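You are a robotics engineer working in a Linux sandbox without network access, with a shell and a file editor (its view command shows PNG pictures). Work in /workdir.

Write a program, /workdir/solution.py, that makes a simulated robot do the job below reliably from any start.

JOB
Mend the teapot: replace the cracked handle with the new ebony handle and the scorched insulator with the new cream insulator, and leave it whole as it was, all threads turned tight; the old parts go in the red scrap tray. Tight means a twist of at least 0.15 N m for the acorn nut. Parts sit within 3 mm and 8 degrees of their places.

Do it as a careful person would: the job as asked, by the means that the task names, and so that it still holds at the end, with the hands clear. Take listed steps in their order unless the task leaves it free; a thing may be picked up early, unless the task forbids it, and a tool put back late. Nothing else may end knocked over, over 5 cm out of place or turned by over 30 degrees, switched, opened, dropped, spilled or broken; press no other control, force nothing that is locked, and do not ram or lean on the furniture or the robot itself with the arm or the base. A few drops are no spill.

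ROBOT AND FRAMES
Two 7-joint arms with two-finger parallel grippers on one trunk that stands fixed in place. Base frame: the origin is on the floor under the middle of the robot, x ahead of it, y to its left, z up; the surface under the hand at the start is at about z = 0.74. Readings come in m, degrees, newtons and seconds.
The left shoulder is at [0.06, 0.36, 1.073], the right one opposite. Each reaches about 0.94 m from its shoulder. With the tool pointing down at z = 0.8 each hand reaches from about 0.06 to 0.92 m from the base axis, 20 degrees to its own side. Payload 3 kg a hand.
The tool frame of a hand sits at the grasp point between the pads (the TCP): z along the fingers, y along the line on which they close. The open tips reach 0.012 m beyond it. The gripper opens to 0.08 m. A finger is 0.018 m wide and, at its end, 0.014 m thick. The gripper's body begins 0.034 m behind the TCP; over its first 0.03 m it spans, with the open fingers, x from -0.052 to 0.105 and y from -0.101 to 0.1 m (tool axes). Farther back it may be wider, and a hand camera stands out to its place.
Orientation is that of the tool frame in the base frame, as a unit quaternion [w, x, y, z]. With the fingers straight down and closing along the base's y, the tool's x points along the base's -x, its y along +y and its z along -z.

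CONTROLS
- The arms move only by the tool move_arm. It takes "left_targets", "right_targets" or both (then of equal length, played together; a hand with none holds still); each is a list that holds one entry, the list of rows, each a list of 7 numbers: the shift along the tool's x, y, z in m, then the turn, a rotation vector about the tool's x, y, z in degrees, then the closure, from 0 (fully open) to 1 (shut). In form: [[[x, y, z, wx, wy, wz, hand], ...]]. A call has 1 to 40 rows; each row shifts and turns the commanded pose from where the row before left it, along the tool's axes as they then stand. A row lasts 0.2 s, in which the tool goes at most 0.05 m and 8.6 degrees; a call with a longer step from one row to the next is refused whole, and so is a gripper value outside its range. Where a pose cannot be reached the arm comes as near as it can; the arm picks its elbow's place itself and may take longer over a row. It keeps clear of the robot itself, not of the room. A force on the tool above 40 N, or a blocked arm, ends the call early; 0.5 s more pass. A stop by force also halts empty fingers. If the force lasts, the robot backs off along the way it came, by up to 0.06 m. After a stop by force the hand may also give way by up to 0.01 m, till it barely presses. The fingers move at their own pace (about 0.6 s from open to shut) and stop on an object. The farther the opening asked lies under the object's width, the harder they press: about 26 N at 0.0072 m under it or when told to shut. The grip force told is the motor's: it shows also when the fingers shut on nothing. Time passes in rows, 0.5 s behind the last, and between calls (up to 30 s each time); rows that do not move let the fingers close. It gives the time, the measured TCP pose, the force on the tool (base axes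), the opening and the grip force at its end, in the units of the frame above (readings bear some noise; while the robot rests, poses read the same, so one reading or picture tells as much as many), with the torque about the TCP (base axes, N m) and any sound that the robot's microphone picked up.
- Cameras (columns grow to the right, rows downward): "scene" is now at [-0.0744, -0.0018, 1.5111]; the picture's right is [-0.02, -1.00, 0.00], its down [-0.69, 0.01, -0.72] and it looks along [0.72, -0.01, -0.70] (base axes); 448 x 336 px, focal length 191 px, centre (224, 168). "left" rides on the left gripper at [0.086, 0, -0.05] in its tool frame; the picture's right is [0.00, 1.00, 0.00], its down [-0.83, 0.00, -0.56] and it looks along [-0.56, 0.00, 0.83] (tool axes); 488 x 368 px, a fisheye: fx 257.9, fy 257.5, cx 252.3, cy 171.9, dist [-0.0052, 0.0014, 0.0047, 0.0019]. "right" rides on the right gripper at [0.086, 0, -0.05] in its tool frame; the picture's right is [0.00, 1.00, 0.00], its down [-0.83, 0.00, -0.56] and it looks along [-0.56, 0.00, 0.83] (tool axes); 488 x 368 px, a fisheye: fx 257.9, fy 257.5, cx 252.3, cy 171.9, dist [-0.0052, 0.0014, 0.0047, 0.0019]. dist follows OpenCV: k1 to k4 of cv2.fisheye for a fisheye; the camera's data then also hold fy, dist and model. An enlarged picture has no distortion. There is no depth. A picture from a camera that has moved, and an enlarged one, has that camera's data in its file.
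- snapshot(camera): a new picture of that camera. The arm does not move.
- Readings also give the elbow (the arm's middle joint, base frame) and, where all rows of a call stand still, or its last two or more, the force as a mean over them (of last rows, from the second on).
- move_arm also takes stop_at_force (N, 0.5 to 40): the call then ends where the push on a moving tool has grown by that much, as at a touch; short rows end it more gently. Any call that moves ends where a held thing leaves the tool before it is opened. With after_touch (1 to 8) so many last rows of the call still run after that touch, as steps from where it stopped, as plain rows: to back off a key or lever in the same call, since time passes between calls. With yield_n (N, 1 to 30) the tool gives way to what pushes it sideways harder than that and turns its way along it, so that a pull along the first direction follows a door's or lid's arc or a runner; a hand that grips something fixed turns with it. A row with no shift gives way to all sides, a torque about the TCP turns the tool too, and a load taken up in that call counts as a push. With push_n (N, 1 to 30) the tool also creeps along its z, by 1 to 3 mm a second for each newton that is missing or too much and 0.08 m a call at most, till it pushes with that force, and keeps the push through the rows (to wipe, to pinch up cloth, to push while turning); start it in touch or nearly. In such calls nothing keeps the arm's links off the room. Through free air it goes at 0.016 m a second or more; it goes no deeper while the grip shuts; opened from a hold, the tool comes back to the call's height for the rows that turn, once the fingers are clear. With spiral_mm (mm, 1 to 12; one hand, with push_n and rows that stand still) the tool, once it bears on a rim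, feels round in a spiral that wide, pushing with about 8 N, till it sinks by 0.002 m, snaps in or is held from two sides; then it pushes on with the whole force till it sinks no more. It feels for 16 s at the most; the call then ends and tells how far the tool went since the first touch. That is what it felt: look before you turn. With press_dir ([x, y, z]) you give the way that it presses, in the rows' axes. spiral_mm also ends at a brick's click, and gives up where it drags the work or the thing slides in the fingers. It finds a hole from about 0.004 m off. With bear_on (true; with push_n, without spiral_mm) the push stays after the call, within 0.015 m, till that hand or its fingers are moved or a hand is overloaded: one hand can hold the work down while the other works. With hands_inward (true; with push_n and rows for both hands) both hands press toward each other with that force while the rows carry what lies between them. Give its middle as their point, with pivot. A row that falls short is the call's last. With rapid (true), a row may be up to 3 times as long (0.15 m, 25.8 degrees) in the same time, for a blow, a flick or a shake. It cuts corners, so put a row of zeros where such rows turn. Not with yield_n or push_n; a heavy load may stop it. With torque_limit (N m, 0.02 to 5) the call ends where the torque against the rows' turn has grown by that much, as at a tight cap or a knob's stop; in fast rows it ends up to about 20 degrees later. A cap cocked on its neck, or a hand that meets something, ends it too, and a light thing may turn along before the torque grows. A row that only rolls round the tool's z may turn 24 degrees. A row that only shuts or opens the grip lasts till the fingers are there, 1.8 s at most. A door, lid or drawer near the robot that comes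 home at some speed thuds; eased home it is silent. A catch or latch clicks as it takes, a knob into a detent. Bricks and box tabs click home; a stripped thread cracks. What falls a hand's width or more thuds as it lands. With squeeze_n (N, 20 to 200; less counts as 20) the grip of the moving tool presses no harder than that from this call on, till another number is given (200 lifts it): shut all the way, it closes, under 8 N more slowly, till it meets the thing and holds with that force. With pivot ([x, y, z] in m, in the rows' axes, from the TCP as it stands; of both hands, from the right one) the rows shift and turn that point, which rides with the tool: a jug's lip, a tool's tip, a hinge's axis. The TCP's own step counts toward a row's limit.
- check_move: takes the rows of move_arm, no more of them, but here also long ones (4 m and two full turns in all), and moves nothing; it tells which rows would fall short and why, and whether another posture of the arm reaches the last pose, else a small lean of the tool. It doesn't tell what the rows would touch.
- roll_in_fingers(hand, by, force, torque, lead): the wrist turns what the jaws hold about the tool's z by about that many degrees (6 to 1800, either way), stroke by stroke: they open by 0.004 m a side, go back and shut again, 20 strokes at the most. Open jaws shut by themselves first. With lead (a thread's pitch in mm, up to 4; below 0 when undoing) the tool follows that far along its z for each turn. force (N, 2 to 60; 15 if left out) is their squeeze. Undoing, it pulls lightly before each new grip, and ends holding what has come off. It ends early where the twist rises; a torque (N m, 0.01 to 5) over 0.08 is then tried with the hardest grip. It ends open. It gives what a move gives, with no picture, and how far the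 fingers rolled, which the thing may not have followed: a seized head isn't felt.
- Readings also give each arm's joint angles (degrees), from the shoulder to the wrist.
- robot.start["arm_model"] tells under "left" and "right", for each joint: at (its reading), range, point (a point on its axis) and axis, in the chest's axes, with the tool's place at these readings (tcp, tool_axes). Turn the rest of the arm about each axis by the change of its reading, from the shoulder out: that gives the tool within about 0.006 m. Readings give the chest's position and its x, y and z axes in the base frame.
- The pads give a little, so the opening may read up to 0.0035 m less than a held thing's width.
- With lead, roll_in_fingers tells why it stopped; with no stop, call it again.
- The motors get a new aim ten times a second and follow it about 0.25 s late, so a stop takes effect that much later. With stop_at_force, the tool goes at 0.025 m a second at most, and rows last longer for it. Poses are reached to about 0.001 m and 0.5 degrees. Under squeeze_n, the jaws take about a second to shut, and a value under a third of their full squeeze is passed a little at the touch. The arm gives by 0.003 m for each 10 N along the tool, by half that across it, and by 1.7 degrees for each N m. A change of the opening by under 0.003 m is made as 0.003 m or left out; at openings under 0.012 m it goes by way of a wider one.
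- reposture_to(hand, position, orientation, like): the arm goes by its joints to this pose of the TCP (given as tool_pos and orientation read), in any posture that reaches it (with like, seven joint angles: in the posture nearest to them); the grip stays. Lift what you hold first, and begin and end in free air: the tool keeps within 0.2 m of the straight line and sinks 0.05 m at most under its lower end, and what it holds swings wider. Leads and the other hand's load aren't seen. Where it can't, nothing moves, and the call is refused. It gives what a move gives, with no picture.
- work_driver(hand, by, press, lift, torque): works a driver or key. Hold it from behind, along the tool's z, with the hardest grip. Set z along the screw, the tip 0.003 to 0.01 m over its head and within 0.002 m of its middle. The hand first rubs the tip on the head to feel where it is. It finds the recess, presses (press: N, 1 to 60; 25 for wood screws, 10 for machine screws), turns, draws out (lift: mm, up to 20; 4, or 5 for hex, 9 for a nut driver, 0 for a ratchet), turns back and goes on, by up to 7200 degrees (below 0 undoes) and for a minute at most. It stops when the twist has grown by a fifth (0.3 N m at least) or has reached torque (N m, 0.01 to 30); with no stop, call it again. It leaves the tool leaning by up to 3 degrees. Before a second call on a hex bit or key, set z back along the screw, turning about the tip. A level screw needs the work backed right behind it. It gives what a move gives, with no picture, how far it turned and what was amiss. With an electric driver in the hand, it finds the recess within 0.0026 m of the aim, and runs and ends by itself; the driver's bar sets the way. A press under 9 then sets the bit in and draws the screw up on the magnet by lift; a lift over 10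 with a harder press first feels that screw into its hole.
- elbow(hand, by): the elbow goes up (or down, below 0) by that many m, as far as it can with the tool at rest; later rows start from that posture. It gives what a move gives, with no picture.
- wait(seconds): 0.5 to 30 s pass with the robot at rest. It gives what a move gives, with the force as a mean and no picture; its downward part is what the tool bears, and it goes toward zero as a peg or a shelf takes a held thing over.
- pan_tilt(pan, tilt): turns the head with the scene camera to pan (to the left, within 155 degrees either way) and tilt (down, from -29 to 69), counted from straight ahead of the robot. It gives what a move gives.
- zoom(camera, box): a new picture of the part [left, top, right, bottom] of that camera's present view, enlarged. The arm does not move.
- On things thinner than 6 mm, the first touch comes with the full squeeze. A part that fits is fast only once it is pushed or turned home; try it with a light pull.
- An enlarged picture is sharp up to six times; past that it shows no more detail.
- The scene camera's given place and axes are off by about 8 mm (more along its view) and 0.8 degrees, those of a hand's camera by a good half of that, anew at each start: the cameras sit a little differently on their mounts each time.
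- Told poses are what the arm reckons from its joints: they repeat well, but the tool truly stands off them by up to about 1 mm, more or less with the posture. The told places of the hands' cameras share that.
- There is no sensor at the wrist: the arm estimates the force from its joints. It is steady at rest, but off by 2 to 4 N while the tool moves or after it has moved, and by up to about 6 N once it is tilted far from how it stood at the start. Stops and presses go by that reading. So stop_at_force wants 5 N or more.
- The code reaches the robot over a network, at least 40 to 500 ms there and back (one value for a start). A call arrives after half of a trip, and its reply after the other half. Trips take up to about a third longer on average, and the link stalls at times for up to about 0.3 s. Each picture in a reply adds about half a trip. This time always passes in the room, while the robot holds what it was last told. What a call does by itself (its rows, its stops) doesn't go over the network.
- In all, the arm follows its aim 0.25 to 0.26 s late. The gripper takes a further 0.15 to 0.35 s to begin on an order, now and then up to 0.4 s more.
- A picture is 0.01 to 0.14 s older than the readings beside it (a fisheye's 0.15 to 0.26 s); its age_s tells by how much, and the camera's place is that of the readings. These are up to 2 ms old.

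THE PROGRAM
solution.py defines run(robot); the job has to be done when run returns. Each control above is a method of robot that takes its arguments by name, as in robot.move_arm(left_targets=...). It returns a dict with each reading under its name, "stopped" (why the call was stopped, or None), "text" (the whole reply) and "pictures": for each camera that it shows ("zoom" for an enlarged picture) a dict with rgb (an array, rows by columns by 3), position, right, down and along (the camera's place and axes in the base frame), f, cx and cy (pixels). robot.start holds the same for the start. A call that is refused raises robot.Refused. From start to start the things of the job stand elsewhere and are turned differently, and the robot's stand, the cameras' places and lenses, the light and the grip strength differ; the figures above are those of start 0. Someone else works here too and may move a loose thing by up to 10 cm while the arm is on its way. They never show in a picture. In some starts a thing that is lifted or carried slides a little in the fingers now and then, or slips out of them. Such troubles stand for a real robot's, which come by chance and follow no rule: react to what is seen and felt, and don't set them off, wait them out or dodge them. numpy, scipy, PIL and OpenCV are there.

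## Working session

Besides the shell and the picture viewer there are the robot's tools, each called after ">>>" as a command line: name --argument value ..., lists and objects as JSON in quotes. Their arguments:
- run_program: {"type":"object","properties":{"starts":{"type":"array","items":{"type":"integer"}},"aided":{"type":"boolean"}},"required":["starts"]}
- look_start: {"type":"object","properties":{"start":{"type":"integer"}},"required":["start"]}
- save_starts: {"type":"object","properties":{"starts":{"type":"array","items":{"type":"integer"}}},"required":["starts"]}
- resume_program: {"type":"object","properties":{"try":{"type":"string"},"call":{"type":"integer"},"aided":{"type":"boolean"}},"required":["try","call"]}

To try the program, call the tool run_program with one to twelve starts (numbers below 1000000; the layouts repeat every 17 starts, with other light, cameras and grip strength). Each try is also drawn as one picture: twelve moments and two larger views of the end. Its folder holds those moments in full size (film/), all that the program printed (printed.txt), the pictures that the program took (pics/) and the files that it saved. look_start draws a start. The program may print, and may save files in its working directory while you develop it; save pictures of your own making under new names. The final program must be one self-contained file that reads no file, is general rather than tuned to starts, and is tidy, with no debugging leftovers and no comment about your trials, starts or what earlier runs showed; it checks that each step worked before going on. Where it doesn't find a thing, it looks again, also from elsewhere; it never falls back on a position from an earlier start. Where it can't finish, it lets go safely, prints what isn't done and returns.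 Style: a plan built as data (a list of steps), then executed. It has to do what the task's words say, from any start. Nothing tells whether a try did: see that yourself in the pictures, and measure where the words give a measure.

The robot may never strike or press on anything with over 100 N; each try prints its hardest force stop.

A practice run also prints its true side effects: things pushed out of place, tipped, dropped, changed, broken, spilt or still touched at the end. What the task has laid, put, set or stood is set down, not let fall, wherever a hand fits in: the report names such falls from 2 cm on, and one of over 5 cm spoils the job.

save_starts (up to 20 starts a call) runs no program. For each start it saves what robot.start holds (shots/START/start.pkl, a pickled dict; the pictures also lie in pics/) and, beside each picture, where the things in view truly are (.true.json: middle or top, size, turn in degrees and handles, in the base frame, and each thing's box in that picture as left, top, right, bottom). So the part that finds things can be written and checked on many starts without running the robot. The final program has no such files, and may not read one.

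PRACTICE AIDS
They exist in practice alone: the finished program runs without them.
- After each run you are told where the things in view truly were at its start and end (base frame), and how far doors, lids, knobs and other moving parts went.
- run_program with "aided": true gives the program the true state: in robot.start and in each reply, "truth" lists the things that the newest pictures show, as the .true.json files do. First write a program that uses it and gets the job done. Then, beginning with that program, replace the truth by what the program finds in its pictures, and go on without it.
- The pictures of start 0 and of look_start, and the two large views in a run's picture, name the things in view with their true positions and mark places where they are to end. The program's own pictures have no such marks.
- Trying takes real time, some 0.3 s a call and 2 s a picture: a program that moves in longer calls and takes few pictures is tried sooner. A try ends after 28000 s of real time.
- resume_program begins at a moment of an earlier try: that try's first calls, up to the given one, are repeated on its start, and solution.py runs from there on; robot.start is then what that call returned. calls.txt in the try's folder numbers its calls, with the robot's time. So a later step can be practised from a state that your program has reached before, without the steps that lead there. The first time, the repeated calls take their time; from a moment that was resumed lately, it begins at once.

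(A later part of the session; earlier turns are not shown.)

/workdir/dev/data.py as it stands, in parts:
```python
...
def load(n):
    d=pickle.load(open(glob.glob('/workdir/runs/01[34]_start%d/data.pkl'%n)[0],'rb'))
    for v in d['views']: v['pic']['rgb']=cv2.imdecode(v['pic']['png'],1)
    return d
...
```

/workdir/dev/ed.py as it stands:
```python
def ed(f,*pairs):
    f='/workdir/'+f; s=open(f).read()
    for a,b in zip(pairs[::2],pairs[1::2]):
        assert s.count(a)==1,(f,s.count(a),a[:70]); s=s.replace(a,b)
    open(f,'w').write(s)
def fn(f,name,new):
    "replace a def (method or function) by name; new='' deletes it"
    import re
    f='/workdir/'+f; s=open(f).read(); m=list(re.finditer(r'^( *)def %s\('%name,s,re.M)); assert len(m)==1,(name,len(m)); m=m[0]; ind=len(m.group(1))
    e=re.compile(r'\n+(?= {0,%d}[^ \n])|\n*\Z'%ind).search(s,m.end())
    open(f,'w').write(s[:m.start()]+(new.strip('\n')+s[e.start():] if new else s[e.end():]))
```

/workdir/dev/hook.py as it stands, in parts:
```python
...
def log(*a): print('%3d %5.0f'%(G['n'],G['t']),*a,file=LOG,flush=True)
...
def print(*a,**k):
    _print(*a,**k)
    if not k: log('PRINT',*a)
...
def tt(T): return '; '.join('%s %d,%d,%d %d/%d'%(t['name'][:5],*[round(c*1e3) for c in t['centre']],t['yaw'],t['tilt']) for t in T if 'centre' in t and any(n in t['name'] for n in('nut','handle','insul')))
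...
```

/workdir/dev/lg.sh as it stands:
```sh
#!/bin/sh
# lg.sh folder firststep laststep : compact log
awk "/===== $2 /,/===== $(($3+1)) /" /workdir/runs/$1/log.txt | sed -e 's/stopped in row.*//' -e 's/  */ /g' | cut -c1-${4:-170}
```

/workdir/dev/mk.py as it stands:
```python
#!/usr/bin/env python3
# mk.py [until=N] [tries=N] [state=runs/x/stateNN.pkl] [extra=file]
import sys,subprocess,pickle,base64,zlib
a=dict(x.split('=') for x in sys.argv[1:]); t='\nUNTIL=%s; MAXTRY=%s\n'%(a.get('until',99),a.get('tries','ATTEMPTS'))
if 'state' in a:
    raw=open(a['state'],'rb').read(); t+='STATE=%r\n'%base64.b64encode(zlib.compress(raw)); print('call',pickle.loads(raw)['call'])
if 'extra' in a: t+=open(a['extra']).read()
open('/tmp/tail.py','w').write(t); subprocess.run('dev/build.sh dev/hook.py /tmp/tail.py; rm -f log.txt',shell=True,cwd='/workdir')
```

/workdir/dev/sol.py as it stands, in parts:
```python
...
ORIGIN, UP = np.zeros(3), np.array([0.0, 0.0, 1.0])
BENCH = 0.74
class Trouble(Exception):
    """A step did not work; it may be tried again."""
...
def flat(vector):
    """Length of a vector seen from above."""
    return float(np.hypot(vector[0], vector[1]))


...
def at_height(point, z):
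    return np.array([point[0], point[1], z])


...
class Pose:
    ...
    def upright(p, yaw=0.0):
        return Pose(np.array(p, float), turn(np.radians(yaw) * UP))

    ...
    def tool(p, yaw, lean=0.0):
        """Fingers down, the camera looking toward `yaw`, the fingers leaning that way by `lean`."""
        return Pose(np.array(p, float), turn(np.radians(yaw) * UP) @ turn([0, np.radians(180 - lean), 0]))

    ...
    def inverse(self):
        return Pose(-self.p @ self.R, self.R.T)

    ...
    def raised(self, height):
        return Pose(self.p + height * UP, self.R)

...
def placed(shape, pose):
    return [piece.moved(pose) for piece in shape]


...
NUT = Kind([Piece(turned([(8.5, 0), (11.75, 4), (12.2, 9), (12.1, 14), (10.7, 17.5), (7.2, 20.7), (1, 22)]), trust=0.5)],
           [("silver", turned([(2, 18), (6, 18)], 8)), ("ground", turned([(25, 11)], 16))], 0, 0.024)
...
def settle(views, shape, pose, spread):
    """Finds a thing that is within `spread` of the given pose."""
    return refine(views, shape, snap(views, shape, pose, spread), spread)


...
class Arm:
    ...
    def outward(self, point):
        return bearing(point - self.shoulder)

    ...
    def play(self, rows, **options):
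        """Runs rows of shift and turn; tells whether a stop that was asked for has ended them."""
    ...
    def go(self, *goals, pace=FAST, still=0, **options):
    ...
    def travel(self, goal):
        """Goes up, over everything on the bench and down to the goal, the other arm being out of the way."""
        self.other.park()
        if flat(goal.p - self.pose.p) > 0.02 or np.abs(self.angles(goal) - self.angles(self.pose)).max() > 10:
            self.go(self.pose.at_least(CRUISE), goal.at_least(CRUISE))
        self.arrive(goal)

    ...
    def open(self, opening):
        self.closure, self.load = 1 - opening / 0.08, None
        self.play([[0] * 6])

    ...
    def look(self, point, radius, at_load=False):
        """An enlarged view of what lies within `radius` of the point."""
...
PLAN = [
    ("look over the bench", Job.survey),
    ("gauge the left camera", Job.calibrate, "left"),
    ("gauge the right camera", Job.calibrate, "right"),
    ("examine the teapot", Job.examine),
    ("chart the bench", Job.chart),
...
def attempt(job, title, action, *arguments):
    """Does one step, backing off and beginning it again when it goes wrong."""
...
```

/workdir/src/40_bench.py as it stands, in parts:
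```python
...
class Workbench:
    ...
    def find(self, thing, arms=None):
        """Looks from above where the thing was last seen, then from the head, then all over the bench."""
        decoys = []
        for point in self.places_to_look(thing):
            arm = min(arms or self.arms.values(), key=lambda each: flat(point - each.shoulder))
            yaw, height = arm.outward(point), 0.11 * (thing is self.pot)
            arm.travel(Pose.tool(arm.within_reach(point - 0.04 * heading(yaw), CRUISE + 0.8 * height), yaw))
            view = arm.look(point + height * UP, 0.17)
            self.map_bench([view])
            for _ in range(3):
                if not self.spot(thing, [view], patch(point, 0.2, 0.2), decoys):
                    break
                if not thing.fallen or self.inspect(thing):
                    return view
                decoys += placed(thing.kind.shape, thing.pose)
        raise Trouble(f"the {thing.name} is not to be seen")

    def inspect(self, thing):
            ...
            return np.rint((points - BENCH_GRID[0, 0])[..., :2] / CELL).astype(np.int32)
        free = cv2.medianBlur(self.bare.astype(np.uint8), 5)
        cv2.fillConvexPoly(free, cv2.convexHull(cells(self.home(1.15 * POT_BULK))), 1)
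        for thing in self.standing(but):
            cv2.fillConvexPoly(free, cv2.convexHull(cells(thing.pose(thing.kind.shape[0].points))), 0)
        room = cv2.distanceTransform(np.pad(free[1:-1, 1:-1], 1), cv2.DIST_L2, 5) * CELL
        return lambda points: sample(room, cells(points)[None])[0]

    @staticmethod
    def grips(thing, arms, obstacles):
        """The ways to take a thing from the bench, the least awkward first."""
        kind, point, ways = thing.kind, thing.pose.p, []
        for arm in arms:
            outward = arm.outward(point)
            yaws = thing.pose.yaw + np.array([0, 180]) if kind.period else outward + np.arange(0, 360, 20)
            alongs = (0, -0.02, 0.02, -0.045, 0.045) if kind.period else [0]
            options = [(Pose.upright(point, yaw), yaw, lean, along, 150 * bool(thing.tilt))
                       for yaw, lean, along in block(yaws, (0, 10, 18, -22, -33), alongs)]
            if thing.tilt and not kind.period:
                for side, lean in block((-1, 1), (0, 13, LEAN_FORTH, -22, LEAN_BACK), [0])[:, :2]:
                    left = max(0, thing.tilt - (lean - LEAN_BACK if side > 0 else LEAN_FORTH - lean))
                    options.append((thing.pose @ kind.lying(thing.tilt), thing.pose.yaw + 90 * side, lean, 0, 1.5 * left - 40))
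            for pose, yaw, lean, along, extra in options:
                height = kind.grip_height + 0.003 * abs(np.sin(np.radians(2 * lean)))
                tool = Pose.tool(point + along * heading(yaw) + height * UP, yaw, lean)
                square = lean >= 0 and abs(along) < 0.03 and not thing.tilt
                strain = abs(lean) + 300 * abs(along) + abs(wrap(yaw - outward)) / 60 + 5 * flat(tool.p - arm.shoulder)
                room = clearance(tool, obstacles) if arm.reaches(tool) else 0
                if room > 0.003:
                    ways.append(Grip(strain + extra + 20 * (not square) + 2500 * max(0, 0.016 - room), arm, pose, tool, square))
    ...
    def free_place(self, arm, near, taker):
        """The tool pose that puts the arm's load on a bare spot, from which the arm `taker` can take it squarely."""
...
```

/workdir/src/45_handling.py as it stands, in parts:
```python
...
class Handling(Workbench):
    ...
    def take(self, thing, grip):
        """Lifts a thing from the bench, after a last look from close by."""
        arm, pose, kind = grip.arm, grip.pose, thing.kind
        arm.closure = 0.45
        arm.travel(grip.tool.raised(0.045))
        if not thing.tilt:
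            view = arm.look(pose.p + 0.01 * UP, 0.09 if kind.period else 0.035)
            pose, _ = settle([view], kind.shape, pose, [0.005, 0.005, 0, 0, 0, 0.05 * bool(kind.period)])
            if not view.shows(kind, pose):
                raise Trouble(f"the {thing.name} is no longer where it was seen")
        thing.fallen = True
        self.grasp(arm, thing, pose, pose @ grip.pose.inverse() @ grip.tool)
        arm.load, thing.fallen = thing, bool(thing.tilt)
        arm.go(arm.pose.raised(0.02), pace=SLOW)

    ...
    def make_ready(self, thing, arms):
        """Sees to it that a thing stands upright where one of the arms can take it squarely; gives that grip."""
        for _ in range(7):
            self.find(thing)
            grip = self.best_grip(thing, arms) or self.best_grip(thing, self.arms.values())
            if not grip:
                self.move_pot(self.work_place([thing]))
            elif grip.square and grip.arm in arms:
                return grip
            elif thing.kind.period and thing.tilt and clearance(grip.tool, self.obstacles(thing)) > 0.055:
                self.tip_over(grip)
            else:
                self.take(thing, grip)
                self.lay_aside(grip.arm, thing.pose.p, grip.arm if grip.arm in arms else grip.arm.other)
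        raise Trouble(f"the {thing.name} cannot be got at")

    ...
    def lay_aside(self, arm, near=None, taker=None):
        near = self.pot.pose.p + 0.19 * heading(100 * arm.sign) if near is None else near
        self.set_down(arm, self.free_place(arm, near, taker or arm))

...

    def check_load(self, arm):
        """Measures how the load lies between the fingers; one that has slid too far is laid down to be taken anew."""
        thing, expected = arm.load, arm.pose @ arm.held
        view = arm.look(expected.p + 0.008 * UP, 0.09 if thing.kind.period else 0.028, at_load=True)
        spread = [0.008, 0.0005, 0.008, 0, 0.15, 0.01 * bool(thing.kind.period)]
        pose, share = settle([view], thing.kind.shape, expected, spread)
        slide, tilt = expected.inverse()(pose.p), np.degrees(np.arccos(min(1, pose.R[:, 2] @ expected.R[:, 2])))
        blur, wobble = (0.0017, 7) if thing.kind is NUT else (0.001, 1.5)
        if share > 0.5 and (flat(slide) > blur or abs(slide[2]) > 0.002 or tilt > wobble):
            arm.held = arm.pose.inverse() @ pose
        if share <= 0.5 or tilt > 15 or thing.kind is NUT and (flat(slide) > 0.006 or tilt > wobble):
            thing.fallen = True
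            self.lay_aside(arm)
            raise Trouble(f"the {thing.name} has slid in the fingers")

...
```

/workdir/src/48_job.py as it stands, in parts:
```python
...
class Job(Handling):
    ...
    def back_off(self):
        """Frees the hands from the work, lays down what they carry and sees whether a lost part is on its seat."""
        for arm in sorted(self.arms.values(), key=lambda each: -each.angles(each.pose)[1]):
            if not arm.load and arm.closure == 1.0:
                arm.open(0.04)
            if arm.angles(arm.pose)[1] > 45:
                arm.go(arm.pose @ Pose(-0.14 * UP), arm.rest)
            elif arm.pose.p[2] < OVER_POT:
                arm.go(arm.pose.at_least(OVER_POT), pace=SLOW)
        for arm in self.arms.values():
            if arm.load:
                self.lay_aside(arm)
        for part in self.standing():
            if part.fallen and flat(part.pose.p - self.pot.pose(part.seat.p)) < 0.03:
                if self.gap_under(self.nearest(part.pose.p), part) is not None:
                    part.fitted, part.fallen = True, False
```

```bash
cd /workdir && cat > /tmp/e.py <<'EOF'
from ed import *
fn('src/45_handling.py','check_load','''
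    @staticmethod
    def check_load(arm):
        """Measures how the load lies between the fingers, where it may have slid."""
        thing, expected = arm.load, arm.pose @ arm.held
        view = arm.look(expected.p + 0.008 * UP, 0.09 if thing.kind.period else 0.028, at_load=True)
        blur, wobble = (0.0017, 0) if thing.kind is NUT else (0.001, 0.15)
        pose, share = settle([view], thing.kind.shape, expected, [0.008, 0.0005, 0.008, 0, wobble, 0.01 * bool(thing.kind.period)])
        slide, tilt = expected.inverse()(pose.p), np.degrees(np.arccos(min(1, pose.R[:, 2] @ expected.R[:, 2])))
        if share > 0.5 and (flat(slide) > blur or abs(slide[2]) > 0.002 or tilt > 1.5):
            arm.held = arm.pose.inverse() @ pose
        if share <= 0.5 or tilt > 15:
            raise Trouble(f"the {thing.name} has slid in the fingers")
''')
ed('src/48_job.py','''        thing.fallen = True
        self.find(thing)
''','''        self.find(thing)
''','''            if arm.load:
                self.lay_aside(arm)
''','''            if arm.load:
                arm.load.fallen = True
                self.lay_aside(arm)
''')
ed('src/40_bench.py','''                decoys += placed(thing.kind.shape, thing.pose)
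''','''                decoys += placed(thing.kind.shape, thing.pose)
            thing.fallen = bool(thing.seat and thing.pose)
''')
EOF
PYTHONPATH=dev python3 /tmp/e.py && cat > dev/x_drop.py <<'EOF'

def experiment(job):
    robot=job.robot
    for i,step in enumerate(PLAN[:10]):
        log('=====',i,step[0])
        if not attempt(job,*step): return
    L=job.arms['left']; rng=np.random.default_rng(int(job.pot.pose.p[0]*1e5))
    def truth(key):
        robot.snapshot(camera='left'); T=[t for t in G['truth'] if key in t['name'] and .73<t['centre'][2]<.8]
        if not T: robot.snapshot(camera='scene'); T=[t for t in G['truth'] if key in t['name'] and .73<t['centre'][2]<.8]
        return tt(T)
    for n,(name,key) in enumerate([('left nut','acorn')]*2+[('new insulator','cream'),('ebony handle','ebony')]*2+[('left nut','acorn')]):
        th=job.things[name]; log('=====',20+n,name)
        if not attempt(job,'pick',Job.pick,th,[L]): continue
        try:
            at=job.free_place(L,job.pot.pose.p+[0,.25,0],L).p; yaw=L.outward(at)+rng.uniform(-30,30)
            if key=='ebony':
                L.travel(Pose.tool(at_height(at,BENCH+.1),yaw)); L.play([[0,0,0,-7,0,0]]*10); L.open(.05); robot.wait(seconds=2); L.play([[0,0,0,7,0,0]]*10)
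            else:
                L.travel(Pose.tool(at_height(at,BENCH+(.05 if key=='cream' else rng.uniform(.05,.1))),yaw-170,-62)); L.open(.05); robot.wait(seconds=2); L.go(L.pose.raised(.1))
        except (Trouble,robot.Refused) as e: print('setup',e); job.back_off()
        th.pose,th.fallen=Pose.upright(at_height(at,BENCH)),True; a=truth(key); t=G['t']
        ok=attempt(job,'ready',Job.make_ready,th,[L]); print('DROP',a,'->',ok,truth(key),'%ds'%(G['t']-t))
EOF
dev/mk.py tries=3 extra=dev/x_drop.py
```

```text
(no output)
```

>>> run_program --starts '[18,19,27]' --aided true

```text
start 18: the program crashed; ended at 717 s after 397 calls; force stops 0; side effects: pot handle is still touched; picture: runs/024_start18/film.png
truly, at the start (base frame, m): silver teapot middle [0.726, -0.056, 0.822], turned -95.0 degrees; cream insulator middle [0.517, 0.112, 0.745], turned 123.0 degrees; cream insulator middle [0.72, -0.125, 0.873], turned -95.0 degrees; ebony handle middle [0.615, 0.273, 0.748], turned 34.0 degrees; acorn nut middle [0.728, -0.037, 0.906], turned -95.0 degrees; acorn nut middle [0.72, -0.125, 0.906], turned -95.0 degrees; cracked handle middle [0.724, -0.081, 0.887], turned -95.0 degrees; scorched insulator middle [0.728, -0.037, 0.873], turned -95.0 degrees; pot scrap top [0.7, -0.29, 0.744], turned -93.0 degrees; red scrap tray middle [0.7, -0.29, 0.752], turned -93.0 degrees; teapot leaflet middle [0.951, 0.115, 0.873], turned -86.0 degrees
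truly, at the end (base frame, m): silver teapot middle [0.614, -0.07, 0.822], turned -93.0 degrees; cream insulator middle [0.601, 0.25, 0.745], turned 126.0 degrees; cream insulator middle [0.61, -0.139, 0.873], turned -93.0 degrees; ebony handle middle [0.685, 0.165, 0.836], turned -10.0 degrees; acorn nut middle [0.779, 0.005, 0.752], turned -84.0 degrees; acorn nut middle [0.61, -0.139, 0.906], turned -93.0 degrees; cracked handle middle [0.613, -0.096, 0.887], turned -94.0 degrees; scorched insulator middle [0.616, -0.052, 0.873], turned -94.0 degrees; pot scrap top [0.7, -0.29, 0.744], turned -93.0 degrees; teapot leaflet middle [0.951, 0.115, 0.873], turned -86.0 degrees; gilt nozzle middle [0.71, 0.58, 0.751], turned -90.0 degrees; candle cup middle [0.625, 0.58, 0.758], turned -90.0 degrees; drip pan middle [0.535, 0.57, 0.745], turned -90.0 degrees
tside); the commanded pose is now the measured one
ready: the fingers met something on their way to the left nut
DROP acorn 779,5,752 -84/90 -> False acorn 779,5,752 -84/90 168s
setup the left arm falls short
DROP cream 681,190,745 -56/0 -> True cream 681,190,745 -56/0 25s
DROP ebony 561,161,748 -21/180 -> True ebony 561,161,748 -21/180 21s
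setup the left arm falls short
DROP cream 601,250,745 126/0 -> True cream 601,250,745 126/0 25s
setup the left arm was stopped: stopped in row 10 (left hand): the arm was blocked (hand on something outside); the commanded pose is now the measured one
Traceback (most recent call last):
  File "solution.py", line 1503, in experiment
    L.travel(Pose.tool(at_height(at,BENCH+.1),yaw)); L.play([[0,0,0,-7,0,0]]*10); L.open(.05); robot.wait(seconds=2); L.play([[0,0,0,7,0,0]]*10)
                                                     ~~~~~~^^^^^^^^^^^^^^^^^^^^^
  File "solution.py", line 561, in play
    raise Trouble(f"the {self.side} arm was stopped: {reply['stopped']}")
<run_path>.Trouble: the left arm was stopped: stopped in row 10 (left hand): the arm was blocked (hand on something outside); the commanded pose is now the measured one

During handling of the above exception, another exception occurred:

Traceback (most recent call last):
  File "solution.py", line 1470, in run
    if 'experiment' in globals(): return experiment(job)
                                         ~~~~~~~~~~^^^^^
  File "solution.py", line 1506, in experiment
    except (Trouble,robot.Refused) as e: print('setup',e); job.back_off()
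                                                           ~~~~~~~~~~~~^^
  File "solution.py", line 1481, in bo
    _bo(s)
    ~~~^^^
  File "solution.py", line 1327, in back_off
    arm.go(arm.pose.at_least(OVER_POT), pace=SLOW)
    ~~~~~~^^^^^^^^^^^^^^^^^^^^^^^^^^^^^^^^^^^^^^^^
  File "solution.py", line 584, in go
    return self.play(rows + [[0] * 6] * still, **options)
           ~~~~~~~~~^^^^^^^^^^^^^^^^^^^^^^^^^^^^^^^^^^^^^
  File "solution.py", line 561, in play
    raise Trouble(f"the {self.side} arm was stopped: {reply['stopped']}")
<run_path>.Trouble: the left arm was stopped: stopped in row 3 (left hand): the arm was blocked (hand on something outside); the commanded pose is now the measured one

start 19: the program ran to its end; ended at 854 s after 468 calls; force stops 0; side effects: cand cup2 tipped; cand cup2 was pushed out of place; picture: runs/024_start19/film.png
truly, at the start (base frame, m): silver teapot middle [0.71, 0.094, 0.822], turned -101.0 degrees; cream insulator middle [0.79, -0.059, 0.745], turned -45.0 degrees; ebony handle middle [0.726, 0.339, 0.748], turned 100.0 degrees; acorn nut middle [0.714, 0.112, 0.906], turned -101.0 degrees; acorn nut middle [0.696, 0.026, 0.906], turned -101.0 degrees; cracked handle middle [0.705, 0.069, 0.887], turned -101.0 degrees; pot scrap top [0.75, -0.24, 0.744], turned -93.0 degrees; red scrap tray middle [0.75, -0.24, 0.752], turned -93.0 degrees
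truly, at the end (base frame, m): silver teapot middle [0.623, 0.069, 0.822], turned -91.0 degrees; cream insulator middle [0.79, -0.059, 0.745], turned -45.0 degrees; cream insulator middle [0.623, 0.0, 0.873], turned -90.0 degrees; ebony handle middle [0.726, 0.339, 0.748], turned 100.0 degrees; acorn nut middle [0.593, 0.311, 0.751], turned -71.0 degrees; acorn nut middle [0.623, 0.0, 0.906], turned -91.0 degrees; cracked handle middle [0.623, 0.044, 0.887], turned -90.0 degrees; scorched insulator middle [0.624, 0.088, 0.873], turned -91.0 degrees; pot scrap top [0.75, -0.24, 0.744], turned -93.0 degrees; candle cup middle [0.563, 0.311, 0.756], turned -94.0 degrees; teapot leaflet middle [0.98, 0.01, 0.873], turned -96.0 degrees
ready: the left nut has left the fingers
ready: the left arm falls short
DROP acorn 659,207,752 110/90 -> True acorn 636,322,751 95/0 380s
setup the left arm falls short
ready: the left arm falls short
ready: the left arm falls short
ready: the left arm falls short
DROP acorn 593,311,751 -71/0 -> False acorn 593,311,751 -71/0 10s
pick: the left arm falls short
pick: the left arm falls short
pick: the left arm falls short
pick: the left arm falls short
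pick: the left arm falls short
pick: the left arm falls short
pick: the left arm falls short
pick: the left arm falls short
pick: the left arm falls short
pick: the left arm falls short
pick: the left arm falls short
pick: the left arm falls short
pick: the left arm falls short
pick: the left arm falls short
pick: the left arm falls short

start 27: the program crashed; ended at 309 s after 153 calls; force stops 0; side effects: none; picture: runs/024_start27/film.png
truly, at the start (base frame, m): silver teapot middle [0.578, 0.149, 0.822], turned -80.0 degrees; cream insulator middle [0.419, 0.256, 0.745], turned 172.0 degrees; cream insulator middle [0.591, 0.081, 0.873], turned -80.0 degrees; ebony handle middle [0.687, 0.388, 0.748], turned 91.0 degrees; acorn nut middle [0.575, 0.167, 0.906], turned -80.0 degrees; acorn nut middle [0.591, 0.081, 0.906], turned -80.0 degrees; cracked handle middle [0.583, 0.124, 0.887], turned -80.0 degrees; scorched insulator middle [0.575, 0.167, 0.873], turned -80.0 degrees; pot scrap top [0.6, -0.09, 0.744], turned -93.0 degrees; red scrap tray middle [0.6, -0.09, 0.752], turned -93.0 degrees
truly, at the end (base frame, m): silver teapot middle [0.58, 0.15, 0.822], turned -77.0 degrees; cream insulator middle [0.419, 0.256, 0.745], turned 172.0 degrees; cream insulator middle [0.595, 0.082, 0.873], turned -77.0 degrees; ebony handle middle [0.687, 0.388, 0.748], turned 91.0 degrees; acorn nut middle [0.46, 0.358, 0.751], turned 60.0 degrees; acorn nut middle [0.595, 0.082, 0.906], turned -77.0 degrees; cracked handle middle [0.586, 0.125, 0.887], turned -77.0 degrees; scorched insulator middle [0.576, 0.168, 0.873], turned -77.0 degrees; pot scrap top [0.6, -0.09, 0.744], turned -93.0 degrees; drip pan middle [0.435,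 0.77, 0.745], turned -90.0 degrees; candle cup middle [0.525, 0.78, 0.758], turned -90.0 degrees; gilt nozzle middle [0.61, 0.78, 0.751], turned -90.0 degrees; teapot leaflet middle [0.874, 0.139, 0.873], turned -101.0 degrees
DROP acorn 602,393,751 -113/0 -> True acorn 602,393,751 -113/0 27s
setup the left arm falls short
Traceback (most recent call last):
  File "solution.py", line 1505, in experiment
    L.travel(Pose.tool(at_height(at,BENCH+(.05 if key=='cream' else rng.uniform(.05,.1))),yaw-170,-62)); L.open(.05); robot.wait(seconds=2); L.go(L.pose.raised(.1))
    ~~~~~~~~^^^^^^^^^^^^^^^^^^^^^^^^^^^^^^^^^^^^^^^^^^^^^^^^^^^^^^^^^^^^^^^^^^^^^^^^^^^^^^^^^^^^^^^^^^^
  File "solution.py", line 591, in travel
    self.arrive(goal)
    ~~~~~~~~~~~^^^^^^
  File "solution.py", line 596, in arrive
    raise Trouble(f"the {self.side} arm falls short")
<run_path>.Trouble: the left arm falls short

During handling of the above exception, another exception occurred:

Traceback (most recent call last):
  File "solution.py", line 1470, in run
    if 'experiment' in globals(): return experiment(job)
                                         ~~~~~~~~~~^^^^^
  File "solution.py", line 1506, in experiment
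    except (Trouble,robot.Refused) as e: print('setup',e); job.back_off()
                                                           ~~~~~~~~~~~~^^
  File "solution.py", line 1481, in bo
    _bo(s)
    ~~~^^^
  File "solution.py", line 1331, in back_off
    self.lay_aside(arm)
    ~~~~~~~~~~~~~~^^^^^
  File "solution.py", line 1006, in lay_aside
    self.set_down(arm, self.free_place(arm, near, taker or arm))
    ~~~~~~~~~~~~~^^^^^^^^^^^^^^^^^^^^^^^^^^^^^^^^^^^^^^^^^^^^^^^
  File "solution.py", line 993, in set_down
    self.carry(arm, tool.raised(0.014))
    ~~~~~~~~~~^^^^^^^^^^^^^^^^^^^^^^^^^
  File "solution.py", line 931, in carry
    arm.go(*route)
    ~~~~~~^^^^^^^^
  File "solution.py", line 584, in go
    return self.play(rows + [[0] * 6] * still, **options)
           ~~~~~~~~~^^^^^^^^^^^^^^^^^^^^^^^^^^^^^^^^^^^^^
  File "solution.py", line 559, in play
    raise Trouble(f"the {lost.name} has left the fingers")
<run_path>.Trouble: the left nut has left the fingers
```

```bash
cd /workdir; dev/lg.sh 024_start19 20 21 110 | grep -E "STOP|PRINT|INSPECT|SPOT|GRIP|shut|WORK" | cut -c1-100 | head -50; echo; dev/lg.sh 024_start18 20 21 110 | grep -E "STOP|PRINT|INSPECT|SPOT|GRIP|shut|WORK" | cut -c1-100 | head -50
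```

```text
132 270 SPOT left nut [29] [598.8 309.3 740. ] yaw 0.0
132 270 BEST_GRIP left awk 3 [-5. 0.] sq True
138 283 L grasp/shut [599.4 309.7 754.7] y-5 o24.2 F [ 1.3 0.1 -1.3] Tz 0.15
148 308 SPOT left nut [31] [662.5 205. 740. ] yaw 0.0
160 328 INSPECT True left nut [32, 33, 34, 35] [658.7 206. 740. ] yaw -70.0 tilt 48
160 328 BEST_GRIP left awk 62 [ 20. -22.] sq False
165 345 L grasp/shut [658.5 206.8 755.8] y20 o24.2 F [ 1.8 -0.3 -0.6] Tz 0.14
169 354 L lower/go [601.8 310.6 757.9] y20 o24.2 F [ 1.2 1. -0.2] Tz 0.21 STOP 
174 362 SPOT left nut [36] False
183 373 SPOT left nut [41] [585.1 303.8 740. ] yaw 0.0
195 394 INSPECT True left nut [42, 43, 44, 45] [586.4 304.8 740. ] yaw -72.5 tilt 139
195 394 BEST_GRIP left awk 110 [18. 26.] sq False
200 410 L grasp/shut [585.9 305.3 756.9] y17 o24.2 F [ 1.1 -1.9 -0.6] Tz 0.38
204 420 L lower/go [605.8 311.8 756.5] y18 o24.2 F [ 2.1 2. -1.6] Tz 0.12 STOP 
209 428 SPOT left nut [46] [584.5 304.8 740. ] yaw 0.0
221 448 INSPECT True left nut [47, 48, 49, 50] [586.3 305.5 740. ] yaw -73.9 tilt 139
221 448 BEST_GRIP left awk 110 [16. 26.] sq False
226 465 L grasp/shut [586.4 305.7 757. ] y16 o24.2 F [ 1.4 -2.1 0.3] Tz 0.32
230 474 L lower/go [606.5 312.1 759.5] y16 o0.0 F [ 2. 1. -1.5] Tz -0.07 STOP 
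230 474 PRINT ready: the left nut has left the fingers
237 484 SPOT left nut [51] [627.5 319.5 740. ] yaw 0.0
249 505 INSPECT False left nut [52, 53, 54, 55] [627.5 319.5 740. ] yaw 0.0 tilt 0
249 505 SPOT left nut [51] False
258 518 SPOT left nut [60] False
261 523 SPOT left nut [61] [680.3 629.5 740. ] yaw 0.0
273 543 INSPECT True left nut [62, 63, 64, 65] [675. 626.7 740. ] yaw -90.0 tilt 48
273 543 BEST_GRIP left awk -13 [-0. 0.] sq False
278 558 L grasp/shut [675.4 626.7 754.8] y0 o33.5 F [ 0.9 -0.4 -1.7] Tz 0.06
281 564 PRINT ready: the left arm falls short
287 573 L lower/go [601. 310.3 758.3] y-1 o33.5 F [ 1.4 0.1 -1.5] Tz -0.03 STOP 
288 574 L lower/go [601.6 309.3 758.4] y-0 o33.5 F [ 1.2 0. -1.4] Tz 0.02 STOP 
289 576 L lower/go [601.7 309.7 758.4] y-0 o33.5 F [ 1.3 0.4 -1.3] Tz 0.05 STOP 
294 583 SPOT left nut [66] [632. 324.2 740. ] yaw 0.0
306 604 INSPECT False left nut [67, 68, 69, 70] [632. 324.2 740. ] yaw 0.0 tilt 0
306 604 SPOT left nut [66] [603.2 233. 740. ] yaw 0.0
318 629 INSPECT True left nut [71, 72, 73, 74] [598.4 233.9 740. ] yaw 60.0 tilt 48
318 629 BEST_GRIP left awk 62 [-30. 13.] sq False
323 645 L grasp/shut [598.4 233.6 755.3] y-30 o32.8 F [ 1. -0.4 0.1] Tz 0.14
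327 652 L lower/go [599.3 310.4 756.7] y-30 o32.8 F [1.9 0.1 0.3] Tz 0.08 STOP 
332 660 SPOT left nut [75] [598.5 305.6 740. ] yaw 0.0
344 680 INSPECT True left nut [76, 77, 78, 79] [597.4 304.2 740. ] yaw 0.0 tilt 0
344 680 BEST_GRIP left awk 3 [-6. 0.] sq True
345 680 PRINT DROP acorn 659,207,752 110/90 -> True acorn 636,322,751 95/0 380s
348 689 SPOT left nut [80] [634.2 324.4 740. ] yaw 0.0
348 689 BEST_GRIP left awk 3 [-4. 0.] sq True
354 700 L grasp/shut [636.2 322.9 755. ] y-3 o23.8 F [ 2.1 -0.1 -1.2] Tz 0.12
357 711 PRINT setup the left arm falls short
362 721 L lower/go [591.8 310.6 756.1] y-176 o23.4 F [ 0.5 -1.2 1.5] Tz 0.25 STOP 
367 726 PRINT ready: the left arm falls short
372 730 PRINT ready: the left arm falls short

124 228 SPOT left nut [23] [599.8 152. 740. ] yaw 0.0
136 246 INSPECT True left nut [24, 25, 26, 27] [600.6 149.7 740. ] yaw 0.0 tilt 0
136 246 BEST_GRIP left awk 3 [-21. 0.] sq True
142 261 L grasp/shut [599.7 150.4 755. ] y-21 o23.2 F [ 0.4 -0.8 2.6] Tz 0.02
152 285 SPOT left nut [29] [725.7 178.3 740. ] yaw 0.0
164 303 INSPECT True left nut [30, 31, 32, 33] [727. 178. 740.] yaw 0.0 tilt 0
164 303 BEST_GRIP left awk 3 [-15. 0.] sq True
165 303 PRINT DROP acorn 727,178,751 -139/0 -> True acorn 727,178,751 -139/0 25s
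168 310 SPOT left nut [34] [725.9 178.3 740. ] yaw 0.0
168 310 BEST_GRIP left awk 3 [-15. 0.] sq True
174 322 L grasp/shut [726.5 178.1 754.4] y-15 o23.9 F [1.7 0.5 1.6] Tz 0.09
176 329 L travel/go [698.4 189.8 990.1] y179 o0.0 F [ 0.7 -0.3 1.8] Tz -0.12 STOP 
176 329 PRINT setup the left nut has left the fingers
183 337 SPOT left nut [36] [781. 2.8 740. ] yaw 0.0
195 354 INSPECT True left nut [37, 38, 39, 40] [781.4 4.8 740. ] yaw 95.0 tilt 48
195 354 BEST_GRIP None
195 354 BEST_GRIP None
195 354 WORK_PLACE [612. -52. 740.] yaw 90.0
205 379 R grasp/shut [661.1 -56.4 888.8] y90 o21.5 F [-1.7 -0.5 0.4] Tz -0.07
211 389 SPOT teapot [43] [613.7 -53. 740. ] yaw 89.7
215 400 SPOT left nut [44] [781.8 4.6 740. ] yaw 0.0
227 418 INSPECT True left nut [45, 46, 47, 48] [781.4 4.7 740. ] yaw 95.0 tilt 48
227 418 BEST_GRIP left awk 45 [-175. -22.] sq False
230 426 L grasp/go [786.2 2.7 790.6] y-175 o44.1 F [0.2 0.3 1.3] Tz -0.06 STOP 
230 426 PRINT ready: the left arm was stopped: 
236 436 SPOT left nut [49] [781.8 4.4 740. ] yaw 0.0
248 453 INSPECT True left nut [50, 51, 52, 53] [781.2 4.8 740. ] yaw 95.0 tilt 48
248 453 BEST_GRIP left awk 44 [-175. -22.] sq False
251 462 L grasp/go [786.3 3.1 789.3] y-175 o44.1 F [-0.7 0.9 1.1] Tz -0.09 STOP 
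251 462 PRINT ready: the left arm was stopped: 
257 471 SPOT left nut [54] [781.5 4.7 740. ] yaw 0.0
269 489 INSPECT True left nut [55, 56, 57, 58] [781.4 4.8 740. ] yaw 90.0 tilt 48
269 489 BEST_GRIP left awk 45 [-180. -22.] sq False
273 498 L grasp/go [786. 6.7 780.2] y-180 o44.1 F [ 0.1 -1. 3.1] Tz 0.11 STOP 
273 498 PRINT ready: the fingers met something on their way to the left nut
274 498 PRINT DROP acorn 779,5,752 -84/90 -> False acorn 779,5,752 -84/90 168s
```

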